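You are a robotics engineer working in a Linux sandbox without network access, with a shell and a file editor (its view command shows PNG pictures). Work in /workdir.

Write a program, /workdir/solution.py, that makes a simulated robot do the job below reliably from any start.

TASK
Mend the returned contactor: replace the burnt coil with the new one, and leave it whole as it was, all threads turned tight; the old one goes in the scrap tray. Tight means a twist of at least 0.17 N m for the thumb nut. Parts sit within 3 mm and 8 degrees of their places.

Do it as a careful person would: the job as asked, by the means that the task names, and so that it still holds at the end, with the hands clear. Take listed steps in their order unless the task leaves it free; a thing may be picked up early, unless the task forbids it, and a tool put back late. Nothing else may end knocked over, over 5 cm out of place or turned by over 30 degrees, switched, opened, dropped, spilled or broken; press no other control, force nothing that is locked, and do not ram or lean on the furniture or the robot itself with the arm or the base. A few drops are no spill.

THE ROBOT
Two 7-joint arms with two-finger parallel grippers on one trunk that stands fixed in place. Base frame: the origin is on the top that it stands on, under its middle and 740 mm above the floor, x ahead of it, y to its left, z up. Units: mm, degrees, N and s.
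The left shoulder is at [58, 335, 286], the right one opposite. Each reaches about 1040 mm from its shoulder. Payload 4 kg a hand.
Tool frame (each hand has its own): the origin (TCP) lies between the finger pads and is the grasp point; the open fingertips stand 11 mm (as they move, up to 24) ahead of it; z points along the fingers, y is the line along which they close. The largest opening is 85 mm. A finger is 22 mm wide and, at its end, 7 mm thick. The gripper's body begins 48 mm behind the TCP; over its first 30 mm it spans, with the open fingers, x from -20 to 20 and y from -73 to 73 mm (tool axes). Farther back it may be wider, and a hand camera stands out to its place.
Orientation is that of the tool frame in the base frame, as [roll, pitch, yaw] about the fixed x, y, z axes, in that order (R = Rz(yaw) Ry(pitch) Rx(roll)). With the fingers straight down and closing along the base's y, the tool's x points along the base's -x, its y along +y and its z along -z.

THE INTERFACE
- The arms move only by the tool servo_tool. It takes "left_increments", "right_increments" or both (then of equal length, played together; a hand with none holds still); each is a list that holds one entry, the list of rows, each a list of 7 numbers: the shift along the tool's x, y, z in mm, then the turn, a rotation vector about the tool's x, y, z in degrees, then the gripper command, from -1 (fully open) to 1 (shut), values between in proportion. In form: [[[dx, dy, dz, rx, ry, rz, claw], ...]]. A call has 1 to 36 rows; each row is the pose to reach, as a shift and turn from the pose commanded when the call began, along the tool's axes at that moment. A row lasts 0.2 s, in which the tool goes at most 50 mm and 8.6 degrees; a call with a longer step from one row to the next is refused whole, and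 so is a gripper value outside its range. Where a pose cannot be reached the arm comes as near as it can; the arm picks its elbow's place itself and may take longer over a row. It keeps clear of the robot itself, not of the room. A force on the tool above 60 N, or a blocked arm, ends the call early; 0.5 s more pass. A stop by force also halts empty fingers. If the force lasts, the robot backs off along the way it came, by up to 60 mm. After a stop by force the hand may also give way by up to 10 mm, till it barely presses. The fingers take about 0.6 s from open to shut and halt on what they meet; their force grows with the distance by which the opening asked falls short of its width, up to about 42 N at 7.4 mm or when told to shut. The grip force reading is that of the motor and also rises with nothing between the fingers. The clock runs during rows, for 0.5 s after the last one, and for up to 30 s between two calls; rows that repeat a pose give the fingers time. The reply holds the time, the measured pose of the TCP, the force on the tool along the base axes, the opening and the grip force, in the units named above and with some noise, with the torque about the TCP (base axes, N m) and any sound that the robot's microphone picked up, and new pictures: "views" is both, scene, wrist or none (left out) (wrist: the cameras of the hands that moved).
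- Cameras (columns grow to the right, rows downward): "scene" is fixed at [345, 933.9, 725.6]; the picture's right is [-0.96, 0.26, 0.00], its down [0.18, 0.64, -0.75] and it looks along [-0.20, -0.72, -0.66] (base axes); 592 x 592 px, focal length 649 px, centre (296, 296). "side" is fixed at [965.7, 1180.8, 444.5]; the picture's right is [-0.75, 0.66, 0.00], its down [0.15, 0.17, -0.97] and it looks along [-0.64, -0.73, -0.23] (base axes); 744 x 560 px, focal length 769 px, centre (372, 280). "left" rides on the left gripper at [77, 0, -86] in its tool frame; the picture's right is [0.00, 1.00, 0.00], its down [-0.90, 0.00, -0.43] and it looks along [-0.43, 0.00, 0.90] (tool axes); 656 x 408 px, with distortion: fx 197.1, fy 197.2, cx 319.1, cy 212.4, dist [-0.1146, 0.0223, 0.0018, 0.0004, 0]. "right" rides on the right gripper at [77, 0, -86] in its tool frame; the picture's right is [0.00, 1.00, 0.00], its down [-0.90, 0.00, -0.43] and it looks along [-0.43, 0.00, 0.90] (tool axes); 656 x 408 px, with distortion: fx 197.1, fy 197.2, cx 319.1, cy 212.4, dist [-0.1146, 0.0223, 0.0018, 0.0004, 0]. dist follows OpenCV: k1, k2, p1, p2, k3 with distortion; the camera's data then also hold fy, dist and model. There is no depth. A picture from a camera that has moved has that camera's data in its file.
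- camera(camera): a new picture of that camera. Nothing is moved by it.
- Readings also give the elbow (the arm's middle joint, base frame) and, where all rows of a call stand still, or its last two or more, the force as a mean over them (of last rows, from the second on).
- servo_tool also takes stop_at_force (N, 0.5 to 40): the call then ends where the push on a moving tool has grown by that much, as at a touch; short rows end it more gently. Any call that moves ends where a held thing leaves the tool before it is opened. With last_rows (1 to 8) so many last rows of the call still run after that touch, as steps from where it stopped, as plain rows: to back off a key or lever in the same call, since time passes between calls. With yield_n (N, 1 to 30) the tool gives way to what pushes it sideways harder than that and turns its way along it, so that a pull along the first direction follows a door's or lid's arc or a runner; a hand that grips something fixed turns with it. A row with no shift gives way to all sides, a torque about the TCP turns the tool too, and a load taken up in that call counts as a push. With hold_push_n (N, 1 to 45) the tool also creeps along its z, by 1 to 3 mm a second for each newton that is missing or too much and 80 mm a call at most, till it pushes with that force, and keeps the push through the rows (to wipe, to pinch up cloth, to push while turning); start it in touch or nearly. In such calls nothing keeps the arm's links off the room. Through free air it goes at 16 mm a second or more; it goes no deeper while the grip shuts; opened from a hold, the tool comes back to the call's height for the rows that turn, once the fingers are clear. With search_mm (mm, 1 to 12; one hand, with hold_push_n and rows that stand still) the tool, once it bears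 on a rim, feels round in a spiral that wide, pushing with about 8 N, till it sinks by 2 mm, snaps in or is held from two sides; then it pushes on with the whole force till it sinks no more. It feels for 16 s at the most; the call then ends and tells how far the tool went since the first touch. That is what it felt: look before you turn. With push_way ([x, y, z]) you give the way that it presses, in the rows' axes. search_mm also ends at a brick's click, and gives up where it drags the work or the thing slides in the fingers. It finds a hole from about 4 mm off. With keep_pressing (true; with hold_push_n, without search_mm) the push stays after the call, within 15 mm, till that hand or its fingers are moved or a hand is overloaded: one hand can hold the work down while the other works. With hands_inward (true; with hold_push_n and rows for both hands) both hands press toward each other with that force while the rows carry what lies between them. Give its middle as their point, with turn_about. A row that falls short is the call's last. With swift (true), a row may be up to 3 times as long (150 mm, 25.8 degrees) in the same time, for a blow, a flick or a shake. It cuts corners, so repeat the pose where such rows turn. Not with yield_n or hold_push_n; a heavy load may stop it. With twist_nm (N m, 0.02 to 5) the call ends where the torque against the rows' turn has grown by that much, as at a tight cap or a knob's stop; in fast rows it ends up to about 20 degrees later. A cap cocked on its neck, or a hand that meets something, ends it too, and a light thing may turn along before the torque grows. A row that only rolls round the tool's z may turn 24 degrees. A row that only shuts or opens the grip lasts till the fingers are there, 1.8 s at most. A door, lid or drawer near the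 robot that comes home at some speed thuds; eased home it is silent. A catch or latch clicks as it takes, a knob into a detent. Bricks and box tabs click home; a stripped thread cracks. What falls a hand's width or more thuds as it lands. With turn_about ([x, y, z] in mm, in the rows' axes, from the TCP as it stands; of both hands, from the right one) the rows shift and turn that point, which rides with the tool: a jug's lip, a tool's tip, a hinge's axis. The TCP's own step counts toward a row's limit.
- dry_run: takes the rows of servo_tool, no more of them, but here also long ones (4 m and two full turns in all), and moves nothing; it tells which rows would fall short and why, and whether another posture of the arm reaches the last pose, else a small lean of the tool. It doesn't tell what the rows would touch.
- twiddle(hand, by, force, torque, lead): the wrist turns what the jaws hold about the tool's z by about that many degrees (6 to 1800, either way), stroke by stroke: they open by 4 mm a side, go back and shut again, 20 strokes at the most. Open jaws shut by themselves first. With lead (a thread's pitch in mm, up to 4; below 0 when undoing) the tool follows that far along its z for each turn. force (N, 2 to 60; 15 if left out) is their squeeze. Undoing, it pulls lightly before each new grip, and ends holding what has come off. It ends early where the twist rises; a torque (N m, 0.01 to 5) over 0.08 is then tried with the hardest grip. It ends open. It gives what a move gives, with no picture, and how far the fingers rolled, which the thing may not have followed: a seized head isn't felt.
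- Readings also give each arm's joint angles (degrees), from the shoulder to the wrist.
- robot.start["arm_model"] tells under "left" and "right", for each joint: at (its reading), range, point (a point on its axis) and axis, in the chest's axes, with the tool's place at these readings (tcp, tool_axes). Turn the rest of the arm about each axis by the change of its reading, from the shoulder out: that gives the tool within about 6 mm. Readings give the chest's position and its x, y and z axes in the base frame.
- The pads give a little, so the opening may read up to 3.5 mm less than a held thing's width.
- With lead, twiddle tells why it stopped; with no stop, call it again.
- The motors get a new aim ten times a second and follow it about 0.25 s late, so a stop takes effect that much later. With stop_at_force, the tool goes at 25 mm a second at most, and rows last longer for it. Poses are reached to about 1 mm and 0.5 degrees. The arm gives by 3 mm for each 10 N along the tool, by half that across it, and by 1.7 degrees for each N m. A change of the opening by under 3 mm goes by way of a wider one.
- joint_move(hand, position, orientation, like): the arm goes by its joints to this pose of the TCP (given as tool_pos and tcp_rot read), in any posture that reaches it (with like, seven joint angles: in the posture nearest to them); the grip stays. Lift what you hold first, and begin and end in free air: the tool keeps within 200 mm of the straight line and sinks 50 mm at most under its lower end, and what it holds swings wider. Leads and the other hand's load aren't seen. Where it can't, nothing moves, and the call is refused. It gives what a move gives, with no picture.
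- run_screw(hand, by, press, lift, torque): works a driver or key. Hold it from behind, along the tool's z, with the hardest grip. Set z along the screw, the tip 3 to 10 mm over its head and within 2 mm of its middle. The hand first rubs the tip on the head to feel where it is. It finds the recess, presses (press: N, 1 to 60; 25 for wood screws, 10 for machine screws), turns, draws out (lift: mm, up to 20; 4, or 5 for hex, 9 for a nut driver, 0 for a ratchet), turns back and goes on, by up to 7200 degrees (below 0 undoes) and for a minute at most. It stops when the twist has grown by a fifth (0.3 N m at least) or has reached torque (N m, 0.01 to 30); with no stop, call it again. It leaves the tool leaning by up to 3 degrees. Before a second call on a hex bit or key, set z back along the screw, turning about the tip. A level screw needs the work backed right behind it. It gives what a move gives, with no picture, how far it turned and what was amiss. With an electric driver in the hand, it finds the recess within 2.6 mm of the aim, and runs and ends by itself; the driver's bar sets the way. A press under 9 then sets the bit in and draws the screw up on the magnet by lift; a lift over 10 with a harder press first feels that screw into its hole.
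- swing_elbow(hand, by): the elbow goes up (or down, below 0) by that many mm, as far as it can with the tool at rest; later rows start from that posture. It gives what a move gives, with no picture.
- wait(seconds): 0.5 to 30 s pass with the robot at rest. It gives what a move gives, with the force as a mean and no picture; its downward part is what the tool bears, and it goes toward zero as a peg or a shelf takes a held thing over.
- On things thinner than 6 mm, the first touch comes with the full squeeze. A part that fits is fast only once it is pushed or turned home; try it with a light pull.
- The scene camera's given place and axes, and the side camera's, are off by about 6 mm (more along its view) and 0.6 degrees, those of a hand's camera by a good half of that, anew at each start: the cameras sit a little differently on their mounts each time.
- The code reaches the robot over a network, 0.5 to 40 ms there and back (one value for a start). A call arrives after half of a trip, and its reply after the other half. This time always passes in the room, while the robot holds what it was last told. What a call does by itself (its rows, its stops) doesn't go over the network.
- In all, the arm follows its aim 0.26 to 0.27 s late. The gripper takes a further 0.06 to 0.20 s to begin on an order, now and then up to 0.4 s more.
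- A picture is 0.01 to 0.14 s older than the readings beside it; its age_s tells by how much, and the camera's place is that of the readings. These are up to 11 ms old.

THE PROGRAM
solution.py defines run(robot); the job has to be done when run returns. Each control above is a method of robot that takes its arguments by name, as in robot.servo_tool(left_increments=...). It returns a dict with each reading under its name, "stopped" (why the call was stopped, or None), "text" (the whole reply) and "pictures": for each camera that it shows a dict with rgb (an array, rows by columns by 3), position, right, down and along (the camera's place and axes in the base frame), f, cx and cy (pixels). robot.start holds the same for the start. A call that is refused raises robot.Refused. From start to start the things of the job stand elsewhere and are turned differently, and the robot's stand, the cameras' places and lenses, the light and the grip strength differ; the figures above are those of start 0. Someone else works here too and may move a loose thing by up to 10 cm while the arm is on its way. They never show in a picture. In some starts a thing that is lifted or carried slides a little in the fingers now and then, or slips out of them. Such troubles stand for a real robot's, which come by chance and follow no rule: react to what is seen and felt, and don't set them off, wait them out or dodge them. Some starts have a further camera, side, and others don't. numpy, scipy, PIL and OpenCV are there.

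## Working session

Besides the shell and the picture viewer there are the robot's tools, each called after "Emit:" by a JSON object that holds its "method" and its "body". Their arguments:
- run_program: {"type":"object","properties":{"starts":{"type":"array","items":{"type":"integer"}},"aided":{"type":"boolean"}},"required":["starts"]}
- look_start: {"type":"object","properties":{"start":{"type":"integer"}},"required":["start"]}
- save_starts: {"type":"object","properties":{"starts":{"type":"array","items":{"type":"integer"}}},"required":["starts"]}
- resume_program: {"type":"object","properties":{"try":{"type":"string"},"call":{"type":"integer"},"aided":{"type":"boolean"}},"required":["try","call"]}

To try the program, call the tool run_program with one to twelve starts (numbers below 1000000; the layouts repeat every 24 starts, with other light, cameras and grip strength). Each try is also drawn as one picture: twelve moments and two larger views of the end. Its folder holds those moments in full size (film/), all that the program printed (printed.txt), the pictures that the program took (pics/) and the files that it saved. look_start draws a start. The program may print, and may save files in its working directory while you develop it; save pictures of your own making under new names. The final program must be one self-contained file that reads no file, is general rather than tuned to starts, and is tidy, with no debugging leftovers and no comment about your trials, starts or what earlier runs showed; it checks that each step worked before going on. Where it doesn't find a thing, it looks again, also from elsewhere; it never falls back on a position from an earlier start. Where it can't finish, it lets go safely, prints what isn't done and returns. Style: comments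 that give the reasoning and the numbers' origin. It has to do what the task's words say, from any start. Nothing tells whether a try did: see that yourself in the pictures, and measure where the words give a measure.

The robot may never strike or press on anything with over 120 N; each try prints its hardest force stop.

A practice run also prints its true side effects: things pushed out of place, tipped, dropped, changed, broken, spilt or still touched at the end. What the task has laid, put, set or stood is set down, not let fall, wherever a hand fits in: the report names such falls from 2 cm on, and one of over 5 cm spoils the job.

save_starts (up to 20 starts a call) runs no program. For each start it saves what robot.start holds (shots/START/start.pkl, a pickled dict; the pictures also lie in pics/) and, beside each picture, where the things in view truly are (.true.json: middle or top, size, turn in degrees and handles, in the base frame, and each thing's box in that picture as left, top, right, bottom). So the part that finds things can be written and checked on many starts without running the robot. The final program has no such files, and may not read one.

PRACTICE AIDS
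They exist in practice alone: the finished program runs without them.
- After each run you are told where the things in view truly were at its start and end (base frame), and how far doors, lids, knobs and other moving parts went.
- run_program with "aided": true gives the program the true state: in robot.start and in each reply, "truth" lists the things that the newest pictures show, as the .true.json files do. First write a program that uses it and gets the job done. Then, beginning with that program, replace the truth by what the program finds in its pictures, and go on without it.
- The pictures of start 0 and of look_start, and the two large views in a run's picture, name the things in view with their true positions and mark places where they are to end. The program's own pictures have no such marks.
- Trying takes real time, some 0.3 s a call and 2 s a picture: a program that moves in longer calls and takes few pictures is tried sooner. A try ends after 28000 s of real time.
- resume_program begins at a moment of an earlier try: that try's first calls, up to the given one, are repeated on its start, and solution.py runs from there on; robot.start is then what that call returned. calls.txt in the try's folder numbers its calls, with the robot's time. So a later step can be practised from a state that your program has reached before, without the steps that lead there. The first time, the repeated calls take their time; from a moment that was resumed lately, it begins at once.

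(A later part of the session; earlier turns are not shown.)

```bash
cd /workdir; cat src/d_arm.py
```

```text
# ---------------------------------------------------------------------------
# The arms: reach, clearance and motion.
# ---------------------------------------------------------------------------

UPPER_ARM, FOREARM, HAND = 421.0, 314.0, 309.5    # link lengths, from the arm model
MAX_TILT = 55                                     # beyond this the hand's body meets the bench
APPROACH = 60                                     # the straight run into and out of a grasp
HIGH = 380                                        # well above everything on the bench
SQUEEZE = 12                                      # asked below a part's width: the full grip force


class Mishap(Exception):
    """A step went wrong in a way that a fresh look and another try may put right."""


class NoWay(Mishap):
    """The arm cannot get to a pose."""


class Stuck(Exception):
    """The job cannot be finished."""


def down(heading):
    """Fingers straight down, with the camera (the tool's x) toward that bearing."""
    return rot(heading * Z) @ np.diag([1.0, -1.0, -1.0])


def backed(tool, distance):
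    return tool @ frame(-distance * Z)


def apart(tools, tool, upward=1.0):
    """How far poses are from one another: a degree of turn moves the hand camera by about a millimetre."""
    shift = (tools[..., :3, 3] - tool[..., :3, 3]) * (1, 1, upward)
    return norm(shift) + angle_between(tools[..., :3, 0], tool[..., :3, 0])


def rod(start, end, radius):
    """A link of the robot as a thing."""
    start, length = np.asarray(start, float), norm(np.subtract(end, start))
    shape = Shape(disc('grey', 0, 0, 2 * radius, (0, length)))
    return Thing('robot', shape, frame(start, swing(Z, unit(end - start))))


# The stand between the arms: foot, clamp and leaning pole, measured in the room's pictures.
STAND = [rod((0, 0, 0), (0, 0, 70), 50), rod((-95, 0, 100), (80, 0, 100), 36), rod((0, 0, 70), (-175, 0, 900), 28)]


@functools.lru_cache
def hand_spheres(opening):
    """Rows of x, y, z and radius that enclose the hand, in the tool frame."""
    inner, tip = opening / 2, fingertip(opening)
    half = [(x, inner + 3.5, tip - z, 3.7) for x in (-7.3, 0, 7.3) for z in (3.7, 11, 20, 30)]
    half += [(x, inner + 10, tip - z, 5.5) for x in (-5, 5) for z in (11, 22, 34)]
    half += [(0, inner + 12, tip - 50, 17), (0, 30 + 0.6 * inner, -55, 19), (0, 45, -78, 21), (0, 16, -68, 21),
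             (22, 22, -100, 22), (-22, 22, -100, 22), (65, 25, -152, 25)]
    body = [(83, 0, -100, 25), (60, 0, -115, 18), (-45, 0, -96, 25)] + [(0, 0, -z, 47) for z in range(124, 320, 31)]
    return np.vstack([half, np.array(half) * (1, -1, 1, 1), body])


@functools.lru_cache(16)
def load_spheres(shape):
    """Spheres that fill a held part's bounding box, in its own frame."""
    radius = 6.0
    ticks = [np.linspace(-h, h, int(h / 5) + 2) for h in shape.size / 2 - radius]
    points = shape.centre + np.array(list(itertools.product(*ticks)))
    points = points[shape.distance(points) < 2]
    return np.c_[points, np.full(len(points), radius)]


def gaps(points, radii, things):
    """For each row of spheres, the least distance to any of the things."""
    least = np.full(len(points), 200.0)
    for thing in things:
        local, shape = apply(inv(thing.pose), points), thing.shape
        gap = norm(np.maximum(np.abs(local - shape.centre) - shape.size / 2, 0)) - radii
        close = gap < 25
        gap[close] = shape.distance(local[close]) - np.broadcast_to(radii, gap.shape)[close]
        least = np.minimum(least, gap.min(-1, initial=np.inf))
    return least


def detour(a, b, free, tries):
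    """Waypoints between two polar poses, found by growing a random tree from each till they meet."""
    chance, trees = np.random.default_rng(1), ([[a]], [[b]])
    scale = np.array([8, 1, 1, 3, 3, 1])    # about how many mm each coordinate moves the hand
    for k in range(tries):
        tree, other, margin = trees[k % 2], trees[1 - k % 2], max(7, 14 - 18 * k / tries)
        target = a + chance.random(6) * (b - a) + chance.normal(size=6) * (15, 130, 0, 10, 10, 60)
        target[2] = chance.uniform(max(80, min(a[2], b[2])), HIGH)
        branch = min(tree, key=lambda path: norm((path[-1] - target) * scale))
        node = branch[-1] + (target - branch[-1]) * chance.random(6) * (chance.random(6) < 0.6)
        if not free(branch[-1], node, margin):
            continue
        tree.append([*branch, node])
        rest = min(other, key=lambda path: norm((path[-1] - node) * scale))
        if free(node, rest[-1], margin):
            way = [*branch, node, *rest[::-1]][::1 - 2 * (k % 2)]
            for i in range(len(way) - 2, 0, -1):
                if free(way[i - 1], way[i + 1], margin):
                    del way[i]
            return way
    return []


class Arm:
    def __init__(self, cell, name):
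        self.cell, self.name, self.camera = cell, name, Camera()
        base, shoulder = self.joint_points()[:2]
        self.shoulder = np.r_[base[:2], shoulder[2]]
        self.column = rod(self.shoulder * (1, 1, 0), self.shoulder + 50 * Z, 48)
        self.tower = rod(self.shoulder * (1, 1, 0), self.shoulder + 430 * Z, 48)    # with the upper arm over it
        self.aim, self.opening = self.pose, 85.0
        self.barred = []    # tool poses that the arm could not get to
        # Places to wait at, above everything on the bench, and the arm's links there.
        rests = [self.from_polar([turn, distance, HIGH, 0, 0, 0]) for turn in range(-165, 166, 15) for distance in (270, 380, 490)]
        self.rests = [(rest, self.links(rest)) for rest in rests]
        self.lens = apply(inv(self.pose), cell.robot.start['pictures'][name]['position'])
        self.held = self.hold = None    # the part in the fingers, and its pose in the tool frame

    def reading(self, key):
        return np.array(self.cell.reply[f'{self.name}_{key}'], float)[()]

    @property
    def pose(self):
        return frame(self.reading('tool_pos'),
                     Rotation.from_euler('xyz', self.reading('tcp_rot'), degrees=True).as_matrix())

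    def joint_points(self):
        start = self.cell.robot.start
        model, T = start['arm_model'][self.name], frame(start['chest position'], np.transpose(start['chest axes']))
        points = []
        for point, axis, at, now in zip(model['point'], model['axis'], model['at'], self.reading('joint angles')):
            points.append(apply(T, point))
            T = T @ turned(np.eye(4), unit(axis) * (now - at), np.array(point))
        return points

    def links(self, tool=None):
        """Shoulder, upper arm, forearm, wrist and camera: as they stand now, or would at a tool pose.

        The sizes of the first two are those that the servo keeps the other hand away from."""
        if tool is None:
            (base, shoulder, _, elbow, _, wrist, _), tool = self.joint_points(), self.pose
            axis = unit((shoulder - base) * (1, 1, 0))
        else:
            (elbow,), (wrist,), _, _ = self.posture(tool[None])
            axis = np.sign(self.shoulder[1]) * unit(np.cross(Z, wrist - self.shoulder))
        over = 45 * unit(wrist - elbow)
        palm, camera, behind = apply(tool, [(0, 0, -80), (108, 0, -115), (-70, 0, -115)])
        return [rod(self.shoulder - 54 * axis, self.shoulder + 54 * axis, 47),
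                rod(self.shoulder + 40 * axis, elbow + 35 * axis, 47),
                rod(elbow - over, wrist + over, 55), rod(wrist, palm, 50), rod(camera, behind, 45)]

    def fingers(self):
        return Thing('robot', finger_shape(self.reading('grip_width')), self.pose)

    # -- what the arm can do ------------------------------------------------

    def posture(self, tools):
        """Elbow, wrist, last joint's angle and room to the joint limits, with the elbow kept up."""
        x, z = tools[:, :3, 0], tools[:, :3, 2]
        wrist = tools[:, :3, 3] - HAND * z
        line = wrist - self.shoulder
        span, side = norm(line), unit(np.cross(Z, line))
        lift = np.arccos(np.clip((UPPER_ARM ** 2 + span ** 2 - FOREARM ** 2) / (2 * UPPER_ARM * span), -1, 1))[:, None]
        elbow = self.shoulder + UPPER_ARM * (np.cos(lift) * unit(line) + np.sin(lift) * np.cross(unit(line), side))
        forearm = unit(wrist - elbow)
        hinge, bend = unit(np.cross(forearm, z)), angle_between(forearm, z)
        roll = np.degrees(np.arctan2(np.sum(x * hinge, -1), np.sum(x * np.cross(z, hinge), -1)))
        tilt = angle_between(z, -Z)
        # The elbow's range allows a span of 243 to 735 mm, the wrist bends by 117 degrees at most,
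        # and a nearly straight wrist would have to spin to follow a tilt.
        room = np.min([(span - 246) / 3, (728 - span) / 3, 112 - bend, bend - np.minimum(tilt + 2, 15),
                       125 - angle_between(hinge, side), 168 - np.abs(roll), 170 - np.abs(bearing(line)),
                       (MAX_TILT - tilt) * 5, (norm(line[:, :2]) - 170) / 3], axis=0)
        return elbow, wrist, roll, room

    def spheres(self, tools, opening, load=None):
        local = hand_spheres(opening) if load is None else np.vstack([hand_spheres(opening), load])
        return local[:, :3] @ tools[:, :3, :3].transpose(0, 2, 1) + tools[:, None, :3, 3], local[:, 3]

    def link_spheres(self, tools):
        elbow, wrist, _, _ = self.posture(tools)
        t = np.linspace(0.15, 1, 7)[:, None]
        return np.hstack([a[:, None] + t * (b - a)[:, None] for a, b in ((elbow, wrist), (self.shoulder[None], elbow))]), 50.0

    def lowest(self, tools, opening):
        """How high the hand is over the bench."""
        local = hand_spheres(opening)
        return (tools[:, 2, :3] @ local[:, :3].T - local[:, 3]).min(1) + tools[:, 2, 3]

    def run_out(self, tools, opening, things):
        """The clearance at the start, part way along and at the end of the straight run out of each grasp."""
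        way = np.vstack([backed(tools, distance) for distance in (0, APPROACH / 3, APPROACH)])
        return self.clearance(way, opening, things, bench=False).reshape(3, -1)

    def clearance(self, tools, opening, things, load=None, bench=True):
        """The least gap between the arm at each tool pose and the bench, the stand or the things."""
        fixed = [*STAND, *things, self.other.tower]
        points, radii = self.spheres(tools, opening, load)
        gap = np.minimum(gaps(points, radii, [*fixed, self.column]), gaps(*self.link_spheres(tools), fixed))
        gap = np.minimum(gap, self.from_barred(tools))
        return np.minimum(gap, (points[..., 2] - radii).min(1)) if bench else gap

    def crowding(self, tools):
        """How far camera or wrist reach into the space that the other arm may need for its shoulder."""
        points = np.array([(83, 0, -100), (0, 0, -40), (0, 0, -250)]) @ tools[:, :3, :3].transpose(0, 2, 1)
        distance = norm((points + tools[:, None, :3, 3] - self.other.shoulder)[..., :2])
        return np.maximum(0, (np.array([115, 150, 145]) - distance).max(1))

    def from_barred(self, tools):
        """Below zero near a pose that the arm could not get to. The hand comes from above, so height counts little."""
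        gap = np.full(len(tools), 200.0)
        for barred in self.barred:
            gap = np.minimum(gap, apart(tools, barred, upward=0.1) - 12)
        return gap

    @property
    def other(self):
        return next(arm for arm in self.cell.arms if arm is not self)

    def polar(self, tool):
        """Bearing and distance from the shoulder, height, tilt and roll. Moving evenly in these
        keeps the hand off its own column and the last joint inside its range."""
        line = tool[:3, 3] - self.shoulder * (1, 1, 0)
        R = rot(-bearing(line) * Z) @ tool[:3, :3]
        lean = swing(-Z, R[:, 2])
        roll = bearing(lean.T @ R[:, 0])
        roll += 360 * np.round((self.posture(tool[None])[2][0] - roll) / 360)
        return np.array([bearing(line), norm(line[:2]), line[2], *rotvec(lean)[:2], roll])

    def from_polar(self, polar):
        turn, distance, height, lean_x, lean_y, roll = polar
        return frame(self.shoulder * (1, 1, 0), rot(turn * Z)) @ frame((distance, 0, height),
                                                                     rot((lean_x, lean_y, 0)) @ down(roll))

    def leg(self, a, b, stride, turn, eased=False):
        """Tool poses from polar a to b, at most stride mm and turn degrees apart."""
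        d = b - a
        length = norm([np.radians(d[0]) * max(a[1], b[1]), d[1], d[2]])
        angle = abs(d[0] + d[5]) + norm(d[3:5]) + abs(d[0]) * np.radians(max(norm(a[3:5]), norm(b[3:5])))
        speeds = np.ones(int(max(length / stride, angle / turn)) + 1)
        if eased:
            speeds = np.r_[0.3, 0.7, speeds[1:], 0.7, 0.3]
        return [self.from_polar(a + d * s) for s in np.cumsum(speeds) / speeds.sum()]

    def route(self, goal, patience):
        """Polar waypoints to the goal: straight, else as low over things as will do, else round them."""
        things = [*self.cell.things_but(self.held), *self.other.links(), self.other.fingers()]
        load = None
        if self.held:
            load = load_spheres(self.held.shape).copy()
            load[:, :3] = apply(self.hold, load[:, :3])
        opening = max(self.opening, self.reading('grip_width'))
        ends = np.array([self.aim, goal])
        slack, end_gaps = min(0, self.posture(ends)[3].min()) - 3, self.clearance(ends, opening, things, load)
        barred = min(0, self.from_barred(ends)[0] - 1)
        if self.from_barred(ends)[1] < barred:
            return None

        def free(a, b, margin=14):
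            tools = np.array([self.from_polar(a), *self.leg(a, b, 12, 6)])
            _, _, roll, room = self.posture(tools)
            if room.min() < slack or np.abs(np.diff(roll)).max() > 45 or self.from_barred(tools).min() < barred:
                return False
            # Near either end the way may be as tight as that end is.
            needed = np.minimum(margin, (end_gaps - 2 + apart(tools[:, None], ends) / 30).min(1))
            return (self.clearance(tools, opening, things, load) >= needed).all()

        def raised(polar, height):
            return np.r_[polar[:2], max(polar[2], height), polar[3:]]

        def legs(way):
            return [(p, q) for p, q in zip(way, way[1:]) if np.abs(p - q).max() > 1e-3]

        a, b = self.polar(self.aim), self.polar(goal)
        heights = [h for h in (0, 110, 150, 190, 240, 310, HIGH) if h == 0 or h > min(a[2], b[2])]
        ways = [[a, b]] * bool(abs(a[2] - b[2]) < 30 or norm(ends[0, :2, 3] - ends[1, :2, 3]) < 30)
        ways += [[a, raised(a, h or b[2]), raised(b, h or a[2]), b] for h in heights]
        for way in ways:
            if all(free(p, q) for p, q in legs(way)):
                return legs(way)
        return legs(detour(a, b, free, patience)) or None

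    # -- moving -------------------------------------------------------------

    def send(self, rows, **options):
        """One servo call. Returns why it stopped early, or None."""
        rows = np.array(rows, float)
        tools = [self.aim @ frame(row[:3], rot(row[3:6])) for row in rows]
        self.aim, self.opening = tools[-1], rows[-1, 6]
        rows[:, 6] = np.clip(1 - 2 * rows[:, 6] / 85, -1, 1)
        reply = self.cell.call('servo_tool', **{f'{self.name}_increments': [rows.tolist()]}, **options)
        short = re.search(r'\d+', ' '.join(str(value) for key, value in reply.items() if 'out of reach' in key))
        if reply['stopped'] or short or 'hold_push_n' in options:
            self.aim = self.pose
        if self.held:
            # Empty fingers close to the opening asked, which is well under the part's width.
            if self.reading('grip_width') < self.opening + SQUEEZE / 3:
                self.held.sure, self.held = False, None
                raise Mishap('a part slipped out of the fingers')
            self.held.pose = self.pose @ self.hold
        if short:
            self.barred.append(tools[min(int(short[0]), len(tools)) - 1])
            self.raise_elbow()
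            raise NoWay(f'the {self.name} arm fell short of a pose')
        return reply['stopped']

    def follow(self, tools, **options):
        while tools:
            steps = [inv(self.aim) @ tool for tool in tools[:36]]
            rows = [[*step[:3, 3], *rotvec(step[:3, :3]), self.opening] for step in steps]
            # Rotation vectors wrap at half a turn, so a call ends before that.
            rows = list(itertools.takewhile(lambda row: norm(row[3:6]) < 150, rows))
            stopped = self.send(rows, **options)
            if stopped:
                return stopped
            tools = tools[len(rows):]
        return None

    def room_to_roll(self, angle):
        """How much of this turn about the tool's z the servo would carry out, less a margin."""
        turns = np.linspace(0, angle + np.copysign(8, angle), 37)
        rows = [[0, 0, 0, 0, 0, turn, 1 - 2 * self.opening / 85] for turn in turns[1:]]
        reply = self.cell.robot.dry_run(**{f'{self.name}_increments': [rows]})
        short = re.search(r'fall short: row (\d+)', reply['text'])
        return turns[int(short[1]) - 1 if short else -1] - np.copysign(8, angle)

    def elbow_drift(self):
        return norm(self.reading('elbow') - self.posture(self.pose[None])[0][0])

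    def raise_elbow(self, allowed=20):
        """The servo lets the elbow wander and the upper arm twist as the hand turns; planning counts on neither."""
        if not self.held:
            self.untwist(max(20, allowed / 2))
        if self.elbow_drift() > allowed:
            self.cell.call('swing_elbow', hand=self.name, by=300)
            self.aim = self.pose

    def untwist(self, allowed=20):
        """High up, where the hand may swing about, the arm can go by its joints to the posture of posture()."""
        if self.aim[2, 3] < HIGH - 40 or abs(self.reading('joint angles')[2]) < allowed:
            return
        (elbow,), (wrist,), (roll,), _ = self.posture(self.aim[None])
        upper, fore, side = elbow - self.shoulder, wrist - elbow, -np.sign(self.shoulder[1])
        outward = unit((wrist - self.shoulder) * (1, 1, 0))
        like = [side * bearing(outward), 90 - angle_between(upper, outward), 0, angle_between(upper, fore), 0,
                angle_between(fore, -Z), side * roll]
        with contextlib.suppress(self.cell.robot.Refused):
            self.cell.call('joint_move', hand=self.name, position=self.reading('tool_pos').tolist(),
                           orientation=self.reading('tcp_rot').tolist(), like=np.round(like, 1).tolist())
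        self.aim = self.pose

    def unwind(self):
        """Takes the hand up, if it can get there, and sets the arm's posture right."""
        turn, distance, *_, roll = self.polar(self.aim)
        for goal in (self.from_polar([turn, np.clip(distance, 300, 490), HIGH, 0, 0, np.clip(roll, -90, 90)]),
                     shifted(self.aim, (HIGH - self.aim[2, 3]) * Z)):
            with contextlib.suppress(NoWay):
                if self.aim[2, 3] < HIGH - 40:
                    self.go(goal, patience=250)
        self.untwist()
        self.raise_elbow()

    def go(self, goal, patience):
        legs = self.route(goal, patience)
        if legs is None:
            self.barred.append(goal)
            raise NoWay(f'the {self.name} arm has no free way')
        tools = [tool for a, b in legs for tool in self.leg(a, b, 42, 7.8, eased=True)]
        self.other.barred.clear()
        try:
            if self.follow(tools + [goal]):
                raise Mishap(f'the {self.name} arm was stopped on its way')
        except NoWay:
            if apart(self.barred[-1], goal, upward=0.1) < 50:
                self.barred.append(goal)
            raise

    def travel(self, goal, right_of_way=True):
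        if apart(self.aim, goal) < 3:
            return
        self.raise_elbow(allowed=90)
        if self.elbow_drift() > 130 and not self.held:
            self.unwind()
        if right_of_way:
            self.cell.make_way(self, goal)
        self.go(goal, patience=900 if right_of_way else 250)
        if right_of_way:
            self.cell.make_way(self, goal)

    def try_travel(self, goal, right_of_way=True):
        """For poses that can be done without. Says whether the arm got there."""
        try:
            self.travel(goal, right_of_way)
        except NoWay:
            return False
        return True

    def slide(self, goal, stride, force=None):
        """Moves straight, stride mm a row. With a force (N), stops at a touch and says so."""
        start, step = self.aim, inv(self.aim) @ goal
        count = int(max(norm(step[:3, 3]) / stride, norm(rotvec(step[:3, :3])) / 5)) + 1
        tools = [start @ part_of(step, s) for s in np.arange(1, count + 1) / count]
        if self.follow(tools, **({'stop_at_force': force} if force else {})):
            return True
        # Each pose is missed by up to 1 mm at random, but a miss that persists is an error of the aim.
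        self.aim = self.aim @ part_of(inv(self.aim) @ self.pose, 0.3)
        return False

    def roll(self, angle):
        self.send([[0, 0, 0, 0, 0, turn, self.opening] for turn in np.linspace(0, angle, int(abs(angle) / 20) + 2)[1:]])

    def set_fingers(self, opening):
        self.send([[0, 0, 0, 0, 0, 0, min(opening, 85)]] * 2)
        return float(self.reading('grip_width'))

    def look(self):
        picture = self.cell.robot.camera(camera=self.name)['pictures'][self.name]
        near = [self.fingers(), self.other.fingers(), *self.other.links(), *self.cell.fixtures()]
        if self.held:
            near.append(Thing('held', self.held.shape, self.pose @ self.hold))
        # The camera's given place and the tool's reading differ by a millimetre. The tool's counts,
        # since what is seen is to be reached with it.
        return View({**picture, 'position': apply(self.pose, self.lens)}, self.camera, near)
```

```bash
cd /workdir; cat src/e_cell.py
```

```text
# ---------------------------------------------------------------------------
# The work cell: where everything is, and how it is found.
# ---------------------------------------------------------------------------

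SEEN = 0.5    # the least quality (see Cell.quality) at which a thing counts as recognised


def resting_attitudes(shape):
    """One rotation for each face of the hull that the shape can lie on, upright first."""
    hull, attitudes = ConvexHull(shape.hull), [np.eye(3)]
    for corners, plane in zip(shape.hull[hull.simplices], hull.equations):
        sides = np.roll(corners, 1, axis=0) - corners
        inside = np.cross(unit(sides), shape.centre - corners) @ plane[:3]
        if min(-inside.min(), inside.max()) < 1 and all(angle_between(-R[2], plane[:3]) > 12 for R in attitudes):
            attitudes.append(swing(plane[:3], -Z))
    return attitudes


class Item(Thing):
    """A thing that can be searched for. symmetry is the turn about z that leaves it looking the same."""

    def __init__(self, name, shape, telltales, symmetry=360):
        super().__init__(name, shape)
        self.telltales, self.symmetry, self.sure = telltales, symmetry, False
        self.faces = self.attitudes = [np.eye(3)]
        self.enough = 0.8 if shape is NUT else SEEN    # any brass patch looks a little like a nut

    def settled(self, R):
        """The rotation in which it comes to rest when let go in R."""
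        face = max(self.faces, key=lambda face: face[2] @ R[2])
        return swing(R @ face[2], Z) @ R

    def headings(self, attitudes, step=15):
        """The attitudes turned every way about the vertical, without those that look alike."""
        return [rot(yaw * Z) @ R for R in attitudes
                for yaw in range(0, self.symmetry if abs(R[2, 2]) > 0.99 else 360, step)]


class Part(Item):
    """A part of the contactor.

    seat: its place in the housing. entry: how far above the seat it meets the first tight spot.
    grip: the TCP in its frame when it is held for fitting, across y.
    pinches: (axis, point) for the lines across which the fingers can hold it."""

    def __init__(self, name, shape, telltales, symmetry, seat, entry, grip, pinches):
        super().__init__(name, shape, telltales, symmetry)
        self.seat, self.entry, self.grip, self.pinches = frame(seat), entry, grip, pinches
        self.fitted = self.seat    # its pose in the housing, or None while it is out
        self.faces = resting_attitudes(shape)
        self.attitudes = self.distinct(self.faces)

    def alike(self, R, other):
        """Whether two attitudes differ only by a turn that the part's symmetry hides."""
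        return any(angle_between(rot(turn * Z) @ R[2], other[2]) < 16 for turn in range(0, 360, self.symmetry))

    def fallen(self, pose):
        """Where it comes to rest when let go with its lowest corner on the ground."""
        corners, R = apply(pose, self.shape.hull), pose[:3, :3]
        return turned(pose, rotvec(self.settled(R) @ R.T), corners[corners[:, 2].argmin()])

    def standard(self, R):
        """Of the rotations that its symmetry hides, always the same one."""
        turns = [R @ rot(turn * Z) for turn in range(0, 360, self.symmetry)]
        return max(turns, key=lambda R: 10 * R[2, 0] + 3 * R[2, 1] + R[0, 0] + 0.3 * R[1, 0])

    def distinct(self, attitudes):
        kept = []
        for R in attitudes:
            if not any(self.alike(R, other) for other in kept):
                kept.append(R)
        return kept


def make_coil(name, shape, telltales):
    return Part(name, shape, telltales, 360, (0, 0, 25), 20, (0, -1.5, 33),
                [(Y, (0, -1.5, 21)), (X, (0, 0, 15.5)), (Z, (0, 0, 15.5))])


def make_nut(side):
    return Part('thumb nut', NUT, {'brass': 1}, 30, (34 * side, 0, 102), 12, (0, 0, 27.5), [(Y, (0, 0, 11.5)), (Z, (0, 0, 8.5))])


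class Cell:
    def __init__(self, robot):
        self.robot, self.reply = robot, dict(robot.start)
        self.arms = [Arm(self, 'left'), Arm(self, 'right')]
        self.worker = None    # the arm that works on the contactor
        self.jig, self.housing = Thing('jig', JIG), Thing('housing', HOUSING)
        self.tray = Item('scrap tray', TRAY, {'red': 1}, 180)
        self.board = Item('board', BOARD, {'blue': 1}, 180)
        self.leaflet, self.easel = Thing('leaflet', LEAFLET), Thing('easel', LEAFLET_STAND)
        self.burnt_coil = make_coil('burnt coil', BURNT_COIL, {'brown': 1})
        self.new_coil = make_coil('new coil', NEW_COIL, {'copper': 1, 'yellow': 0.3})
        self.new_coil.fitted = None
        self.armature = Part('armature', ARMATURE, {'red': 1, 'steel': 0.3}, 180, (0, 0, 49), 14, (0, 0, 40),
                             [(Y, (0, 0, 29.5)), (X, (0, 0, 16)), (Z, (0, 0, 21.1))])
        self.head = Part('head', HEAD, {'red': 2, 'brass': 2, 'black': 0.3}, 180, (0, 0, 56), 20, (0, 0, 36),
                         [(Y, (0, 0, 23)), (Z, (0, 0, 23))])
        self.nuts = [make_nut(1), make_nut(-1)]
        self.parts = [*self.nuts, self.head, self.armature, self.burnt_coil, self.new_coil]
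        self.overview = []    # the pictures of the first look round

    def call(self, control, **arguments):
        reply = getattr(self.robot, control)(**arguments)
        self.reply.update(reply)
        return reply

    def things_but(self, *skipped):
        """The things whose place is known, without those in a hand."""
        skipped += tuple(arm.held for arm in self.arms)
        things = (self.jig, self.housing, self.tray, self.board, self.leaflet, self.easel, *self.parts)
        return [thing for thing in things if thing.pose is not None and thing not in skipped]

    def fixtures(self):
        return [*STAND, *(arm.column for arm in self.arms)]

    def contactor(self):
        return [self.jig, self.housing, *(part for part in self.parts if part.fitted is not None)]

    def assembly(self, *base):
        """The housing with the parts now in it, as one rigid thing."""
        shape = Shape(HOUSING.solids, *base, *(part.shape.at(part.fitted[:3, 3]) for part in self.contactor()[2:]))
        item = Item('contactor', shape, {'yellow': 1, 'brass': 1})
        item.pose = self.housing.pose
        return item

    def place_housing(self, pose):
        self.housing.pose = pose
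        for part in self.contactor()[2:]:
            part.pose = pose @ part.fitted

    def room_view(self, picture):
        robot = [thing for arm in self.arms for thing in (*arm.links(), arm.fingers())]
        return View(picture, Camera(), robot + self.fixtures())

    # -- keeping the arms apart -----------------------------------------------

    def make_way(self, arm, goal):
        """Sends the other arm off if it stands where this one is going."""
        other = arm.other
        tools = np.array(arm.leg(arm.polar(arm.aim), arm.polar(goal), 60, 45))
        tools = np.vstack([tools, shifted(tools, 100 * Z)])
        on_way = arm.spheres(tools, 85), arm.link_spheres(tools)
        ends = [shifted(end, rise * Z) for end in (arm.aim, goal) for rise in (-100, -50, 0, 50)]
        at_ends = arm.spheres(np.array(ends), 85)

        def room(links):
            """At the ends, which may be right beside the other shoulder, and between them."""
            return gaps(*at_ends, links).min(), min(gaps(*spheres, links[2:]).min() for spheres in on_way)

        def cost(links, turn):
            there, between = room(links)
            return 5 * max(0, 20 - there) + max(0, 90 - between) + 0.2 * abs(turn) + 3 * max(0, 20 - at_work(links))

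        def at_work(links):
            """The worker will be back at the contactor before long."""
            if arm is not self.worker:
                return 20
            outward = down(bearing(self.housing.centre - arm.shoulder))
            over = np.array([frame(self.housing.centre + rise * Z, outward) for rise in (30, 70, 110)])
            return gaps(*arm.spheres(over, 85), links).min()

        there, between = room([*other.links(), other.fingers()])
        if there > 20 and between > 30:
            return
        now, things = other.polar(other.aim)[0], self.things_but()
        costs = np.array([cost(links, other.polar(rest)[0] - now) for rest, links in other.rests])
        rests = np.array([rest for rest, _ in other.rests])
        # What stands behind the leaflet is unknown, so the arm does not go there.
        behind = apply(inv(self.jig.pose), rests[:, :3, 3])[:, 1] > 330
        costs[behind | (other.clearance(rests, 85, things) < 25)] = np.inf
        costs[(rests[:, 0, 3] < 0) & (np.abs(rests[:, 1, 3]) < 250)] += 100    # behind the stand it gets shut in
        staying = cost(other.links(), 0) - 8 if between > 30 else np.inf
        for best in np.argsort(costs)[:4]:
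            if costs[best] < staying and other.try_travel(rests[best], right_of_way=False):
                return other.raise_elbow()

    def untangle(self):
        """For when the arms keep blocking each other. The second may free the first."""
        for arm in self.arms * 2:
            arm.barred.clear()
            arm.unwind()

    # -- looking ----------------------------------------------------------------

    def viewpoints(self, arm, point, height, count):
        """Tool poses from which the arm's camera sees the point from differing sides, and their cost."""
        outward = unit((point - arm.shoulder) * (1, 1, 0))
        options = list(itertools.product(range(0, 360, 30), (0, -70, 70, -140, 140, -250), (0, 45, 100)))
        tools = np.array([frame(point + shift * outward + (height + rise) * Z, down(heading))
                          for heading, shift, rise in options])
        eyes = tools[:, :3, 3] + tools[:, :3, :3] @ arm.lens
        sight = np.einsum('nij,ni->nj', tools[:, :3, :3], unit(point - eyes))
        # The camera looks 25 degrees inward; from 35 on, the fingers come into its picture.
        inward, aside = np.degrees(np.arctan2(-sight[:, 0], sight[:, 2])), np.abs(sight[:, 1])
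        good = (inward > -8) & (inward < 33) & (aside < 0.65) & (arm.posture(tools)[3] > 0)
        good[good] = arm.clearance(tools[good], 85, self.things_but()) > 16
        lines = point + np.linspace(0.05, 1, 12)[:, None] * (eyes - point)[:, None]
        good &= gaps(lines, 0, self.fixtures()) > 8
        # Close to its own column the upper arm tends to flip over.
        cost = (norm(eyes - point) / 6 + angle_between(tools[:, :3, 0], arm.aim[:3, 0]) / 30 + arm.crowding(tools) / 2
                + np.maximum(0, 240 - norm((tools[:, :3, 3] - arm.shoulder)[:, :2])) / 6)
        chosen = []
        while good.any() and len(chosen) < count:
            apart = np.min([angle_between(eyes - point, eyes[i] - point) for i in chosen] or [0], axis=0)
            chosen.append(np.argmin(np.where(good, cost - np.minimum(apart, 40), np.inf)))
            good &= norm(eyes - eyes[chosen[-1]]) > 50
        return tools[chosen], cost[chosen].sum() + 100 * (count - len(chosen))

    def look_at(self, point, height, count, arms=None):
        """Pictures of a point from several sides, by the arm that sees it best."""
        arms = arms or [arm for arm in self.arms if arm.held] or self.arms
        offers = [(*self.viewpoints(arm, point, height, count), arm) for arm in arms]
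        tools, _, arm = min(offers, key=lambda offer: offer[1] + 60 * (offer[2] is not self.worker))
        if not arm.held and arm.opening < 85:
            arm.set_fingers(85)
        tools = sorted(tools, key=lambda tool: arm.polar(tool)[5], reverse=bool(arm.polar(arm.aim)[5] > 0))
        views = []
        for tool in tools:
            if arm.try_travel(tool):
                views.append(arm.look())
        return views

    def quality(self, thing, views, others=None):
        edges, colours = agreement(thing, views, self.things_but(thing) if others is None else others)
        return edges + 0.5 * colours

    def bare(self, points):
        """Which of the points showed as bare bench in the first look round."""
        bare = np.zeros(points.shape[:-1], bool)
        for view in self.overview:
            uv, inside = view.project(points[~bare])
            light, red, yellow = np.moveaxis(colour_of(sample(view.tone, uv)), -1, 0)
            hidden = view.trace([], points[~bare])[1] >= 0
            bare[~bare] = inside & ~hidden & (np.abs(light) < 0.4) & (np.hypot(red, yellow) < 0.05)
        return bare

    def supports(self, item, centre, radius):
        """The heights of the surfaces near a point."""
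        heights = [0]
        for thing, height in ((self.tray, 4), (self.board, 8), (self.jig, 10)):
            if thing is not item and thing.pose is not None:
                if thing.shape.distance(apply(inv(thing.pose), centre * (1, 1, 0))) < radius:
                    heights.append(height)
        return heights

    def seats(self, part):
        """The poses of a part in the housing: home, and caught a little above."""
        return [self.housing.pose @ part.seat @ frame(rise * Z) for rise in (0, 6, 12)]

    def overlap(self, thing, others):
        """A penalty for sticking in other things, beyond the fifth that the filled-in hollows of the models explain."""
        points = apply(thing.pose, load_spheres(thing.shape)[:, :3])
        inside = gaps(points[:, None], 0, [other for other in others if other is not self.easel]) < 0
        return 2 * max(0, inside.mean() - 0.2)

    def recognise(self, item, views, centre, radius, others):
        """The best pose of the item near centre, and its quality."""
        trial, shape = Thing(item.name, item.shape), item.shape
        loose = isinstance(item, Part)
        supports = self.supports(item, centre, radius) if loose else [0]

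        def refined(pose, spread=FREE if loose else LEVEL):
            trial.pose = pose
            fit(trial, views, others, spread)
            return self.quality(trial, views, others) - (self.overlap(trial, others) if loose else 0), trial.pose

        def best_of(attitudes, heights, count):
            poses, _ = propose(shape, attitudes, views, others, centre, radius, heights, count)
            return max(map(refined, poses), key=lambda result: result[0])

        results = [best_of(item.headings(item.attitudes), supports, 6 if loose else 2)]
        # Where it was last seen, and its seat, are the likeliest places.
        for guess in [item.pose] * (item.pose is not None) + (self.seats(item) if loose else []):
            if norm((apply(guess, shape.centre) - centre)[:2]) < radius:
                score, pose = refined(guess)
                results.append((score + 0.03, pose))
        if loose and max(score for score, _ in results) < item.enough + 0.2:
            # It may lean on something, or lie askew in the housing.
            tilts = item.distinct([swing(unit(d), Z) for d in itertools.product((-1, -0.4, 0, 0.4, 1), repeat=3)
                                   if max(map(abs, d)) == 1])
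            inside = HOUSING.distance(apply(inv(self.housing.pose), centre * (1, 1, 0) + 15 * Z)) < 25
            results.append(best_of(item.headings(tilts, 24), range(0, 110 if inside else 25, 5), 8))
        score, pose = max(results, key=lambda result: result[0])
        if item is self.new_coil:
            # Only the colours of its terminals and label tell it from the same coil turned over.
            turns = [refined(pose @ turned(np.eye(4), 180 * axis, 15.5 * Z))[1] for axis in (0 * X, X, Y, Z)]
            pose = max(turns, key=lambda turn: np.dot(agreement(Thing('', shape, turn), views, others), (0.3, 1)))

        # A part that seems to lie nearly flat on a known surface most likely does so exactly.
        R = item.settled(pose[:3, :3])
        flat = turned(pose, rotvec(R @ pose[:3, :3].T), apply(pose, shape.centre))
        above = min(apply(flat, shape.hull)[:, 2].min() - np.array(supports), key=abs)
        if loose and angle_between(R[2], pose[2, :3]) < 9 and abs(above) < 4:
            flat_score, flat = refined(shifted(flat, -above * Z), LEVEL)
            if flat_score > score - 0.06:
                pose = flat
        return pose, score

    def examine(self, item, point, others):
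        """Has a close look at a place, and takes the item's pose from it if it is there."""
        top = max(item.shape.radius, 40)
        views = self.look_at(point, top + 35, 3 if isinstance(item, Part) else 2)
        if not views:
            return False
        pose, score = self.recognise(item, views, point, 35, others)
        if score > item.enough:
            item.pose, item.sure = pose, True
        return score > item.enough

    def candidates(self, item, views, others, centre, radius):
        """Poses in which wide pictures seem to show the item, the likeliest first, with scores."""
        shape, found = item.shape, []
        height = 90 if item.name == 'contactor' and self.head.fitted is not None else 15
        for seed in seeds(item.telltales, min(shape.radius, 45 if height > 15 else 90), height, views, others, centre, radius)[:6]:
            poses, score = propose(shape, item.headings(item.attitudes, 20), views, others, seed,
                                   max(25, 0.6 * shape.radius), [0], 1)
            found.append((score, poses[0]))
        return sorted(found, key=lambda candidate: -candidate[0])

    def search(self, item, others=None):
        """Finds an item: where it was last seen, then in widening circles round that place."""
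        others = self.things_but(item) if others is None else others
        origin = (self.housing if item.pose is None else item).centre * (1, 1, 0)
        rings = [(0, 0)] + [(d, turn) for d in (240, 450) for turn in (0, 180, 270, 60, 120, 225, 315)]
        for distance, turn in rings:
            place = origin + self.jig.pose[:3, :3] @ rot(turn * Z) @ (distance * X)
            if apply(inv(self.jig.pose), place)[1] > 300:
                continue
            views = self.look_at(place, 220, 2)
            if distance == 0:
                views.append(self.room_view(self.robot.camera(camera='scene')['pictures']['scene']))
            if not views:
                continue
            found = self.candidates(item, views, others, place, 400)
            points = [apply(pose, item.shape.centre) for score, pose in found[:3] if score > 0.25 * max(found[0][0], 1)]
            if isinstance(item, Part) and distance == 0 and norm(origin - self.housing.centre * (1, 1, 0)) < 200:
                points.insert(min(1, len(points)), self.housing.centre + 10 * Z)    # it may have fallen back in
            if any(self.examine(item, point, others) for point in points):
                return
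        raise Stuck(f'the {item.name} is nowhere to be seen')

    def on_jig(self, part, margin=0):
        return JIG.distance(apply(inv(self.jig.pose), part.centre * (1, 1, 0) + 5 * Z)) < margin

    def locate(self, part):
        """Makes sure of a part's pose, and of whether it sits in the housing."""
        part.fitted, others = None, self.things_but(part)
        place = part.centre if self.on_jig(part) else part.centre * (1, 1, 0) + 10 * Z
        if not self.examine(part, place, others):
            self.search(part)
        local = inv(self.housing.pose) @ part.pose
        off = local[:3, 3] - part.seat[:3, 3]
        if norm(off[:2]) < 3 and -3 < off[2] < 9 and tilt_of(local) < 6:
            part.fitted = local

    def confirm(self, item, views):
        """Corrects the pose of a thing that should be about where it was. Returns how far it was off."""
        before, others = item.pose, self.things_but(item)
        fit(item, views, others, LEVEL)
        moved = norm(apply(before, item.shape.centre) - item.centre)
        if self.quality(item, views, others) < SEEN or moved > 8:
            item.pose, item.sure = before, False
            raise Mishap(f'the {item.name} is not where it was')
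        return moved

    def track_contactor(self, views):
        """The jig is loose on the bench and the housing has play in it, so both are measured anew."""
        others = self.things_but(*self.contactor())
        whole = self.assembly(JIG.solids)
        fit(whole, views, others, LEVEL, (8, 5, 3))
        if self.quality(whole, views, others) < 0.8 * SEEN:
            whole.pose = self.housing.pose
            self.search(whole, others)
            self.jig.pose = whole.pose
            self.place_housing(whole.pose)
            raise Mishap('the contactor has been moved')
        self.jig.pose = whole.pose
        self.place_housing(whole.pose)
        top = self.assembly()
        fit(top, views, [self.jig, *others], (1, 1, 0.01, 0.01, 0.01, 1), (3, 2, 2))
        self.place_housing(top.pose)
        fit(self.jig, views, self.things_but(self.jig), LEVEL, (2, 2))

    # -- the first look round -----------------------------------------------------

    def survey(self):
        """Finds the contactor and what stands round it, and calibrates the hand cameras."""
        views = self.overview
        views += [self.room_view(picture) for name, picture in self.robot.start['pictures'].items()
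                  if name in ('scene', 'side')]
        whole = self.assembly(JIG.solids)
        # 370 mm is above everything on the bench. The second round looks from other bearings.
        for turn in (0, -40, 40):
            for arm in self.arms:
                start = arm.polar(arm.aim)
                for roll in np.array([110, 0, -110]) * np.copysign(1, start[5]):
                    tool = arm.from_polar([start[0] + turn * (1 + (turn > 0)), 370, 370, 0, 0, roll])
                    if arm.try_travel(tool, right_of_way=False):
                        views.append(arm.look())
                        # The pads are in every picture, and tell where the camera sits on the hand.
                        bare = copy.copy(views[-1])
                        bare.near = []
                        fit(Thing('pads', PADS, arm.pose), [bare], [], FIXED, (10, 6, 3, 2), calibrate=0.05)
            found = self.candidates(whole, views, [], np.array([250.0, 100, 0]), 700)
            if found and found[0][0] > 2:
                break
        else:
            raise Stuck('the contactor is nowhere to be seen')
        whole.pose = found[0][1]
        fit(whole, views, [], LEVEL)
        self.jig.pose = whole.pose
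        self.place_housing(whole.pose)

        above = np.array([self.housing.pose @ frame((x, 0, z), down(0)) for x in (-34, 34) for z in (58, 200)])
        self.worker = max(self.arms, key=lambda arm: -np.abs(norm(above[:, :2, 3] - arm.shoulder[:2]) - 480).max())
        self.find_surroundings()
        views += self.look_at(self.housing.centre, 270, 3, [self.worker])
        self.find_surroundings()

        close = self.look_at(self.housing.centre + 30 * Z, 75, 4, [self.worker])
        whole, others = self.assembly(JIG.solids), self.things_but(*self.contactor())
        fit(whole, close, others, LEVEL, (8, 5, 3))
        self.place_housing(whole.pose)
        self.jig.pose = whole.pose
        for _ in range(2):
            self.track_contactor(close)
            top = self.assembly()
            fit(top, close, [self.jig, *others], LEVEL, (3, 2), calibrate=0.5)
            self.place_housing(top.pose)
            fit(self.jig, close, self.things_but(self.jig), LEVEL, (3, 2), calibrate=0.5)
        views += close
        for part in self.contactor()[2:]:
            part.sure = True

    def find_surroundings(self):
        """The leaflet, the tray, the board and the new coil, as far as the wide pictures show them."""
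        views, middle = self.overview, self.housing.centre
        others, options = self.things_but(self.leaflet, self.easel), []
        for seed in seeds({'brass': 1}, 60, 58, views, others, middle, 520)[:5]:
            attitudes = [rot(yaw * Z) @ LEAFLET_LEAN for yaw in range(0, 360, 15)]
            # The panel's lower edge is 24 mm up the sheet.
            poses, _ = propose(LEAFLET_PANEL, attitudes, views, others, seed, 70, [24 * LEAFLET_LEAN[2, 1]], 1)
            trial = Thing('leaflet', LEAFLET, poses[0])
            fit(trial, views, others, LEVEL, (6, 4, 2))
            options.append((self.quality(trial, views, others), trial.pose))
        score, pose = max(options, key=lambda option: option[0], default=(0, None))
        if score > 0.6 * SEEN:
            self.leaflet.pose, self.easel.pose = pose, pose @ frame(R=LEAFLET_LEAN.T)
        for item in (self.tray, self.board, self.new_coil):
            others = self.things_but(item)
            found = self.candidates(item, views, others, middle, 620)
            item.pose = found[0][1] if found and found[0][0] > 1 else None
            if item.pose is not None and item is not self.new_coil:
                turns = []
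                for turn in (0, 90):    # the board is nearly square
                    item.pose = turned(found[0][1], turn * Z, apply(found[0][1], item.shape.centre))
                    fit(item, views, others, LEVEL)
                    turns.append((self.quality(item, views, others), item.pose))
                item.pose = max(turns, key=lambda option: option[0])[1]
```

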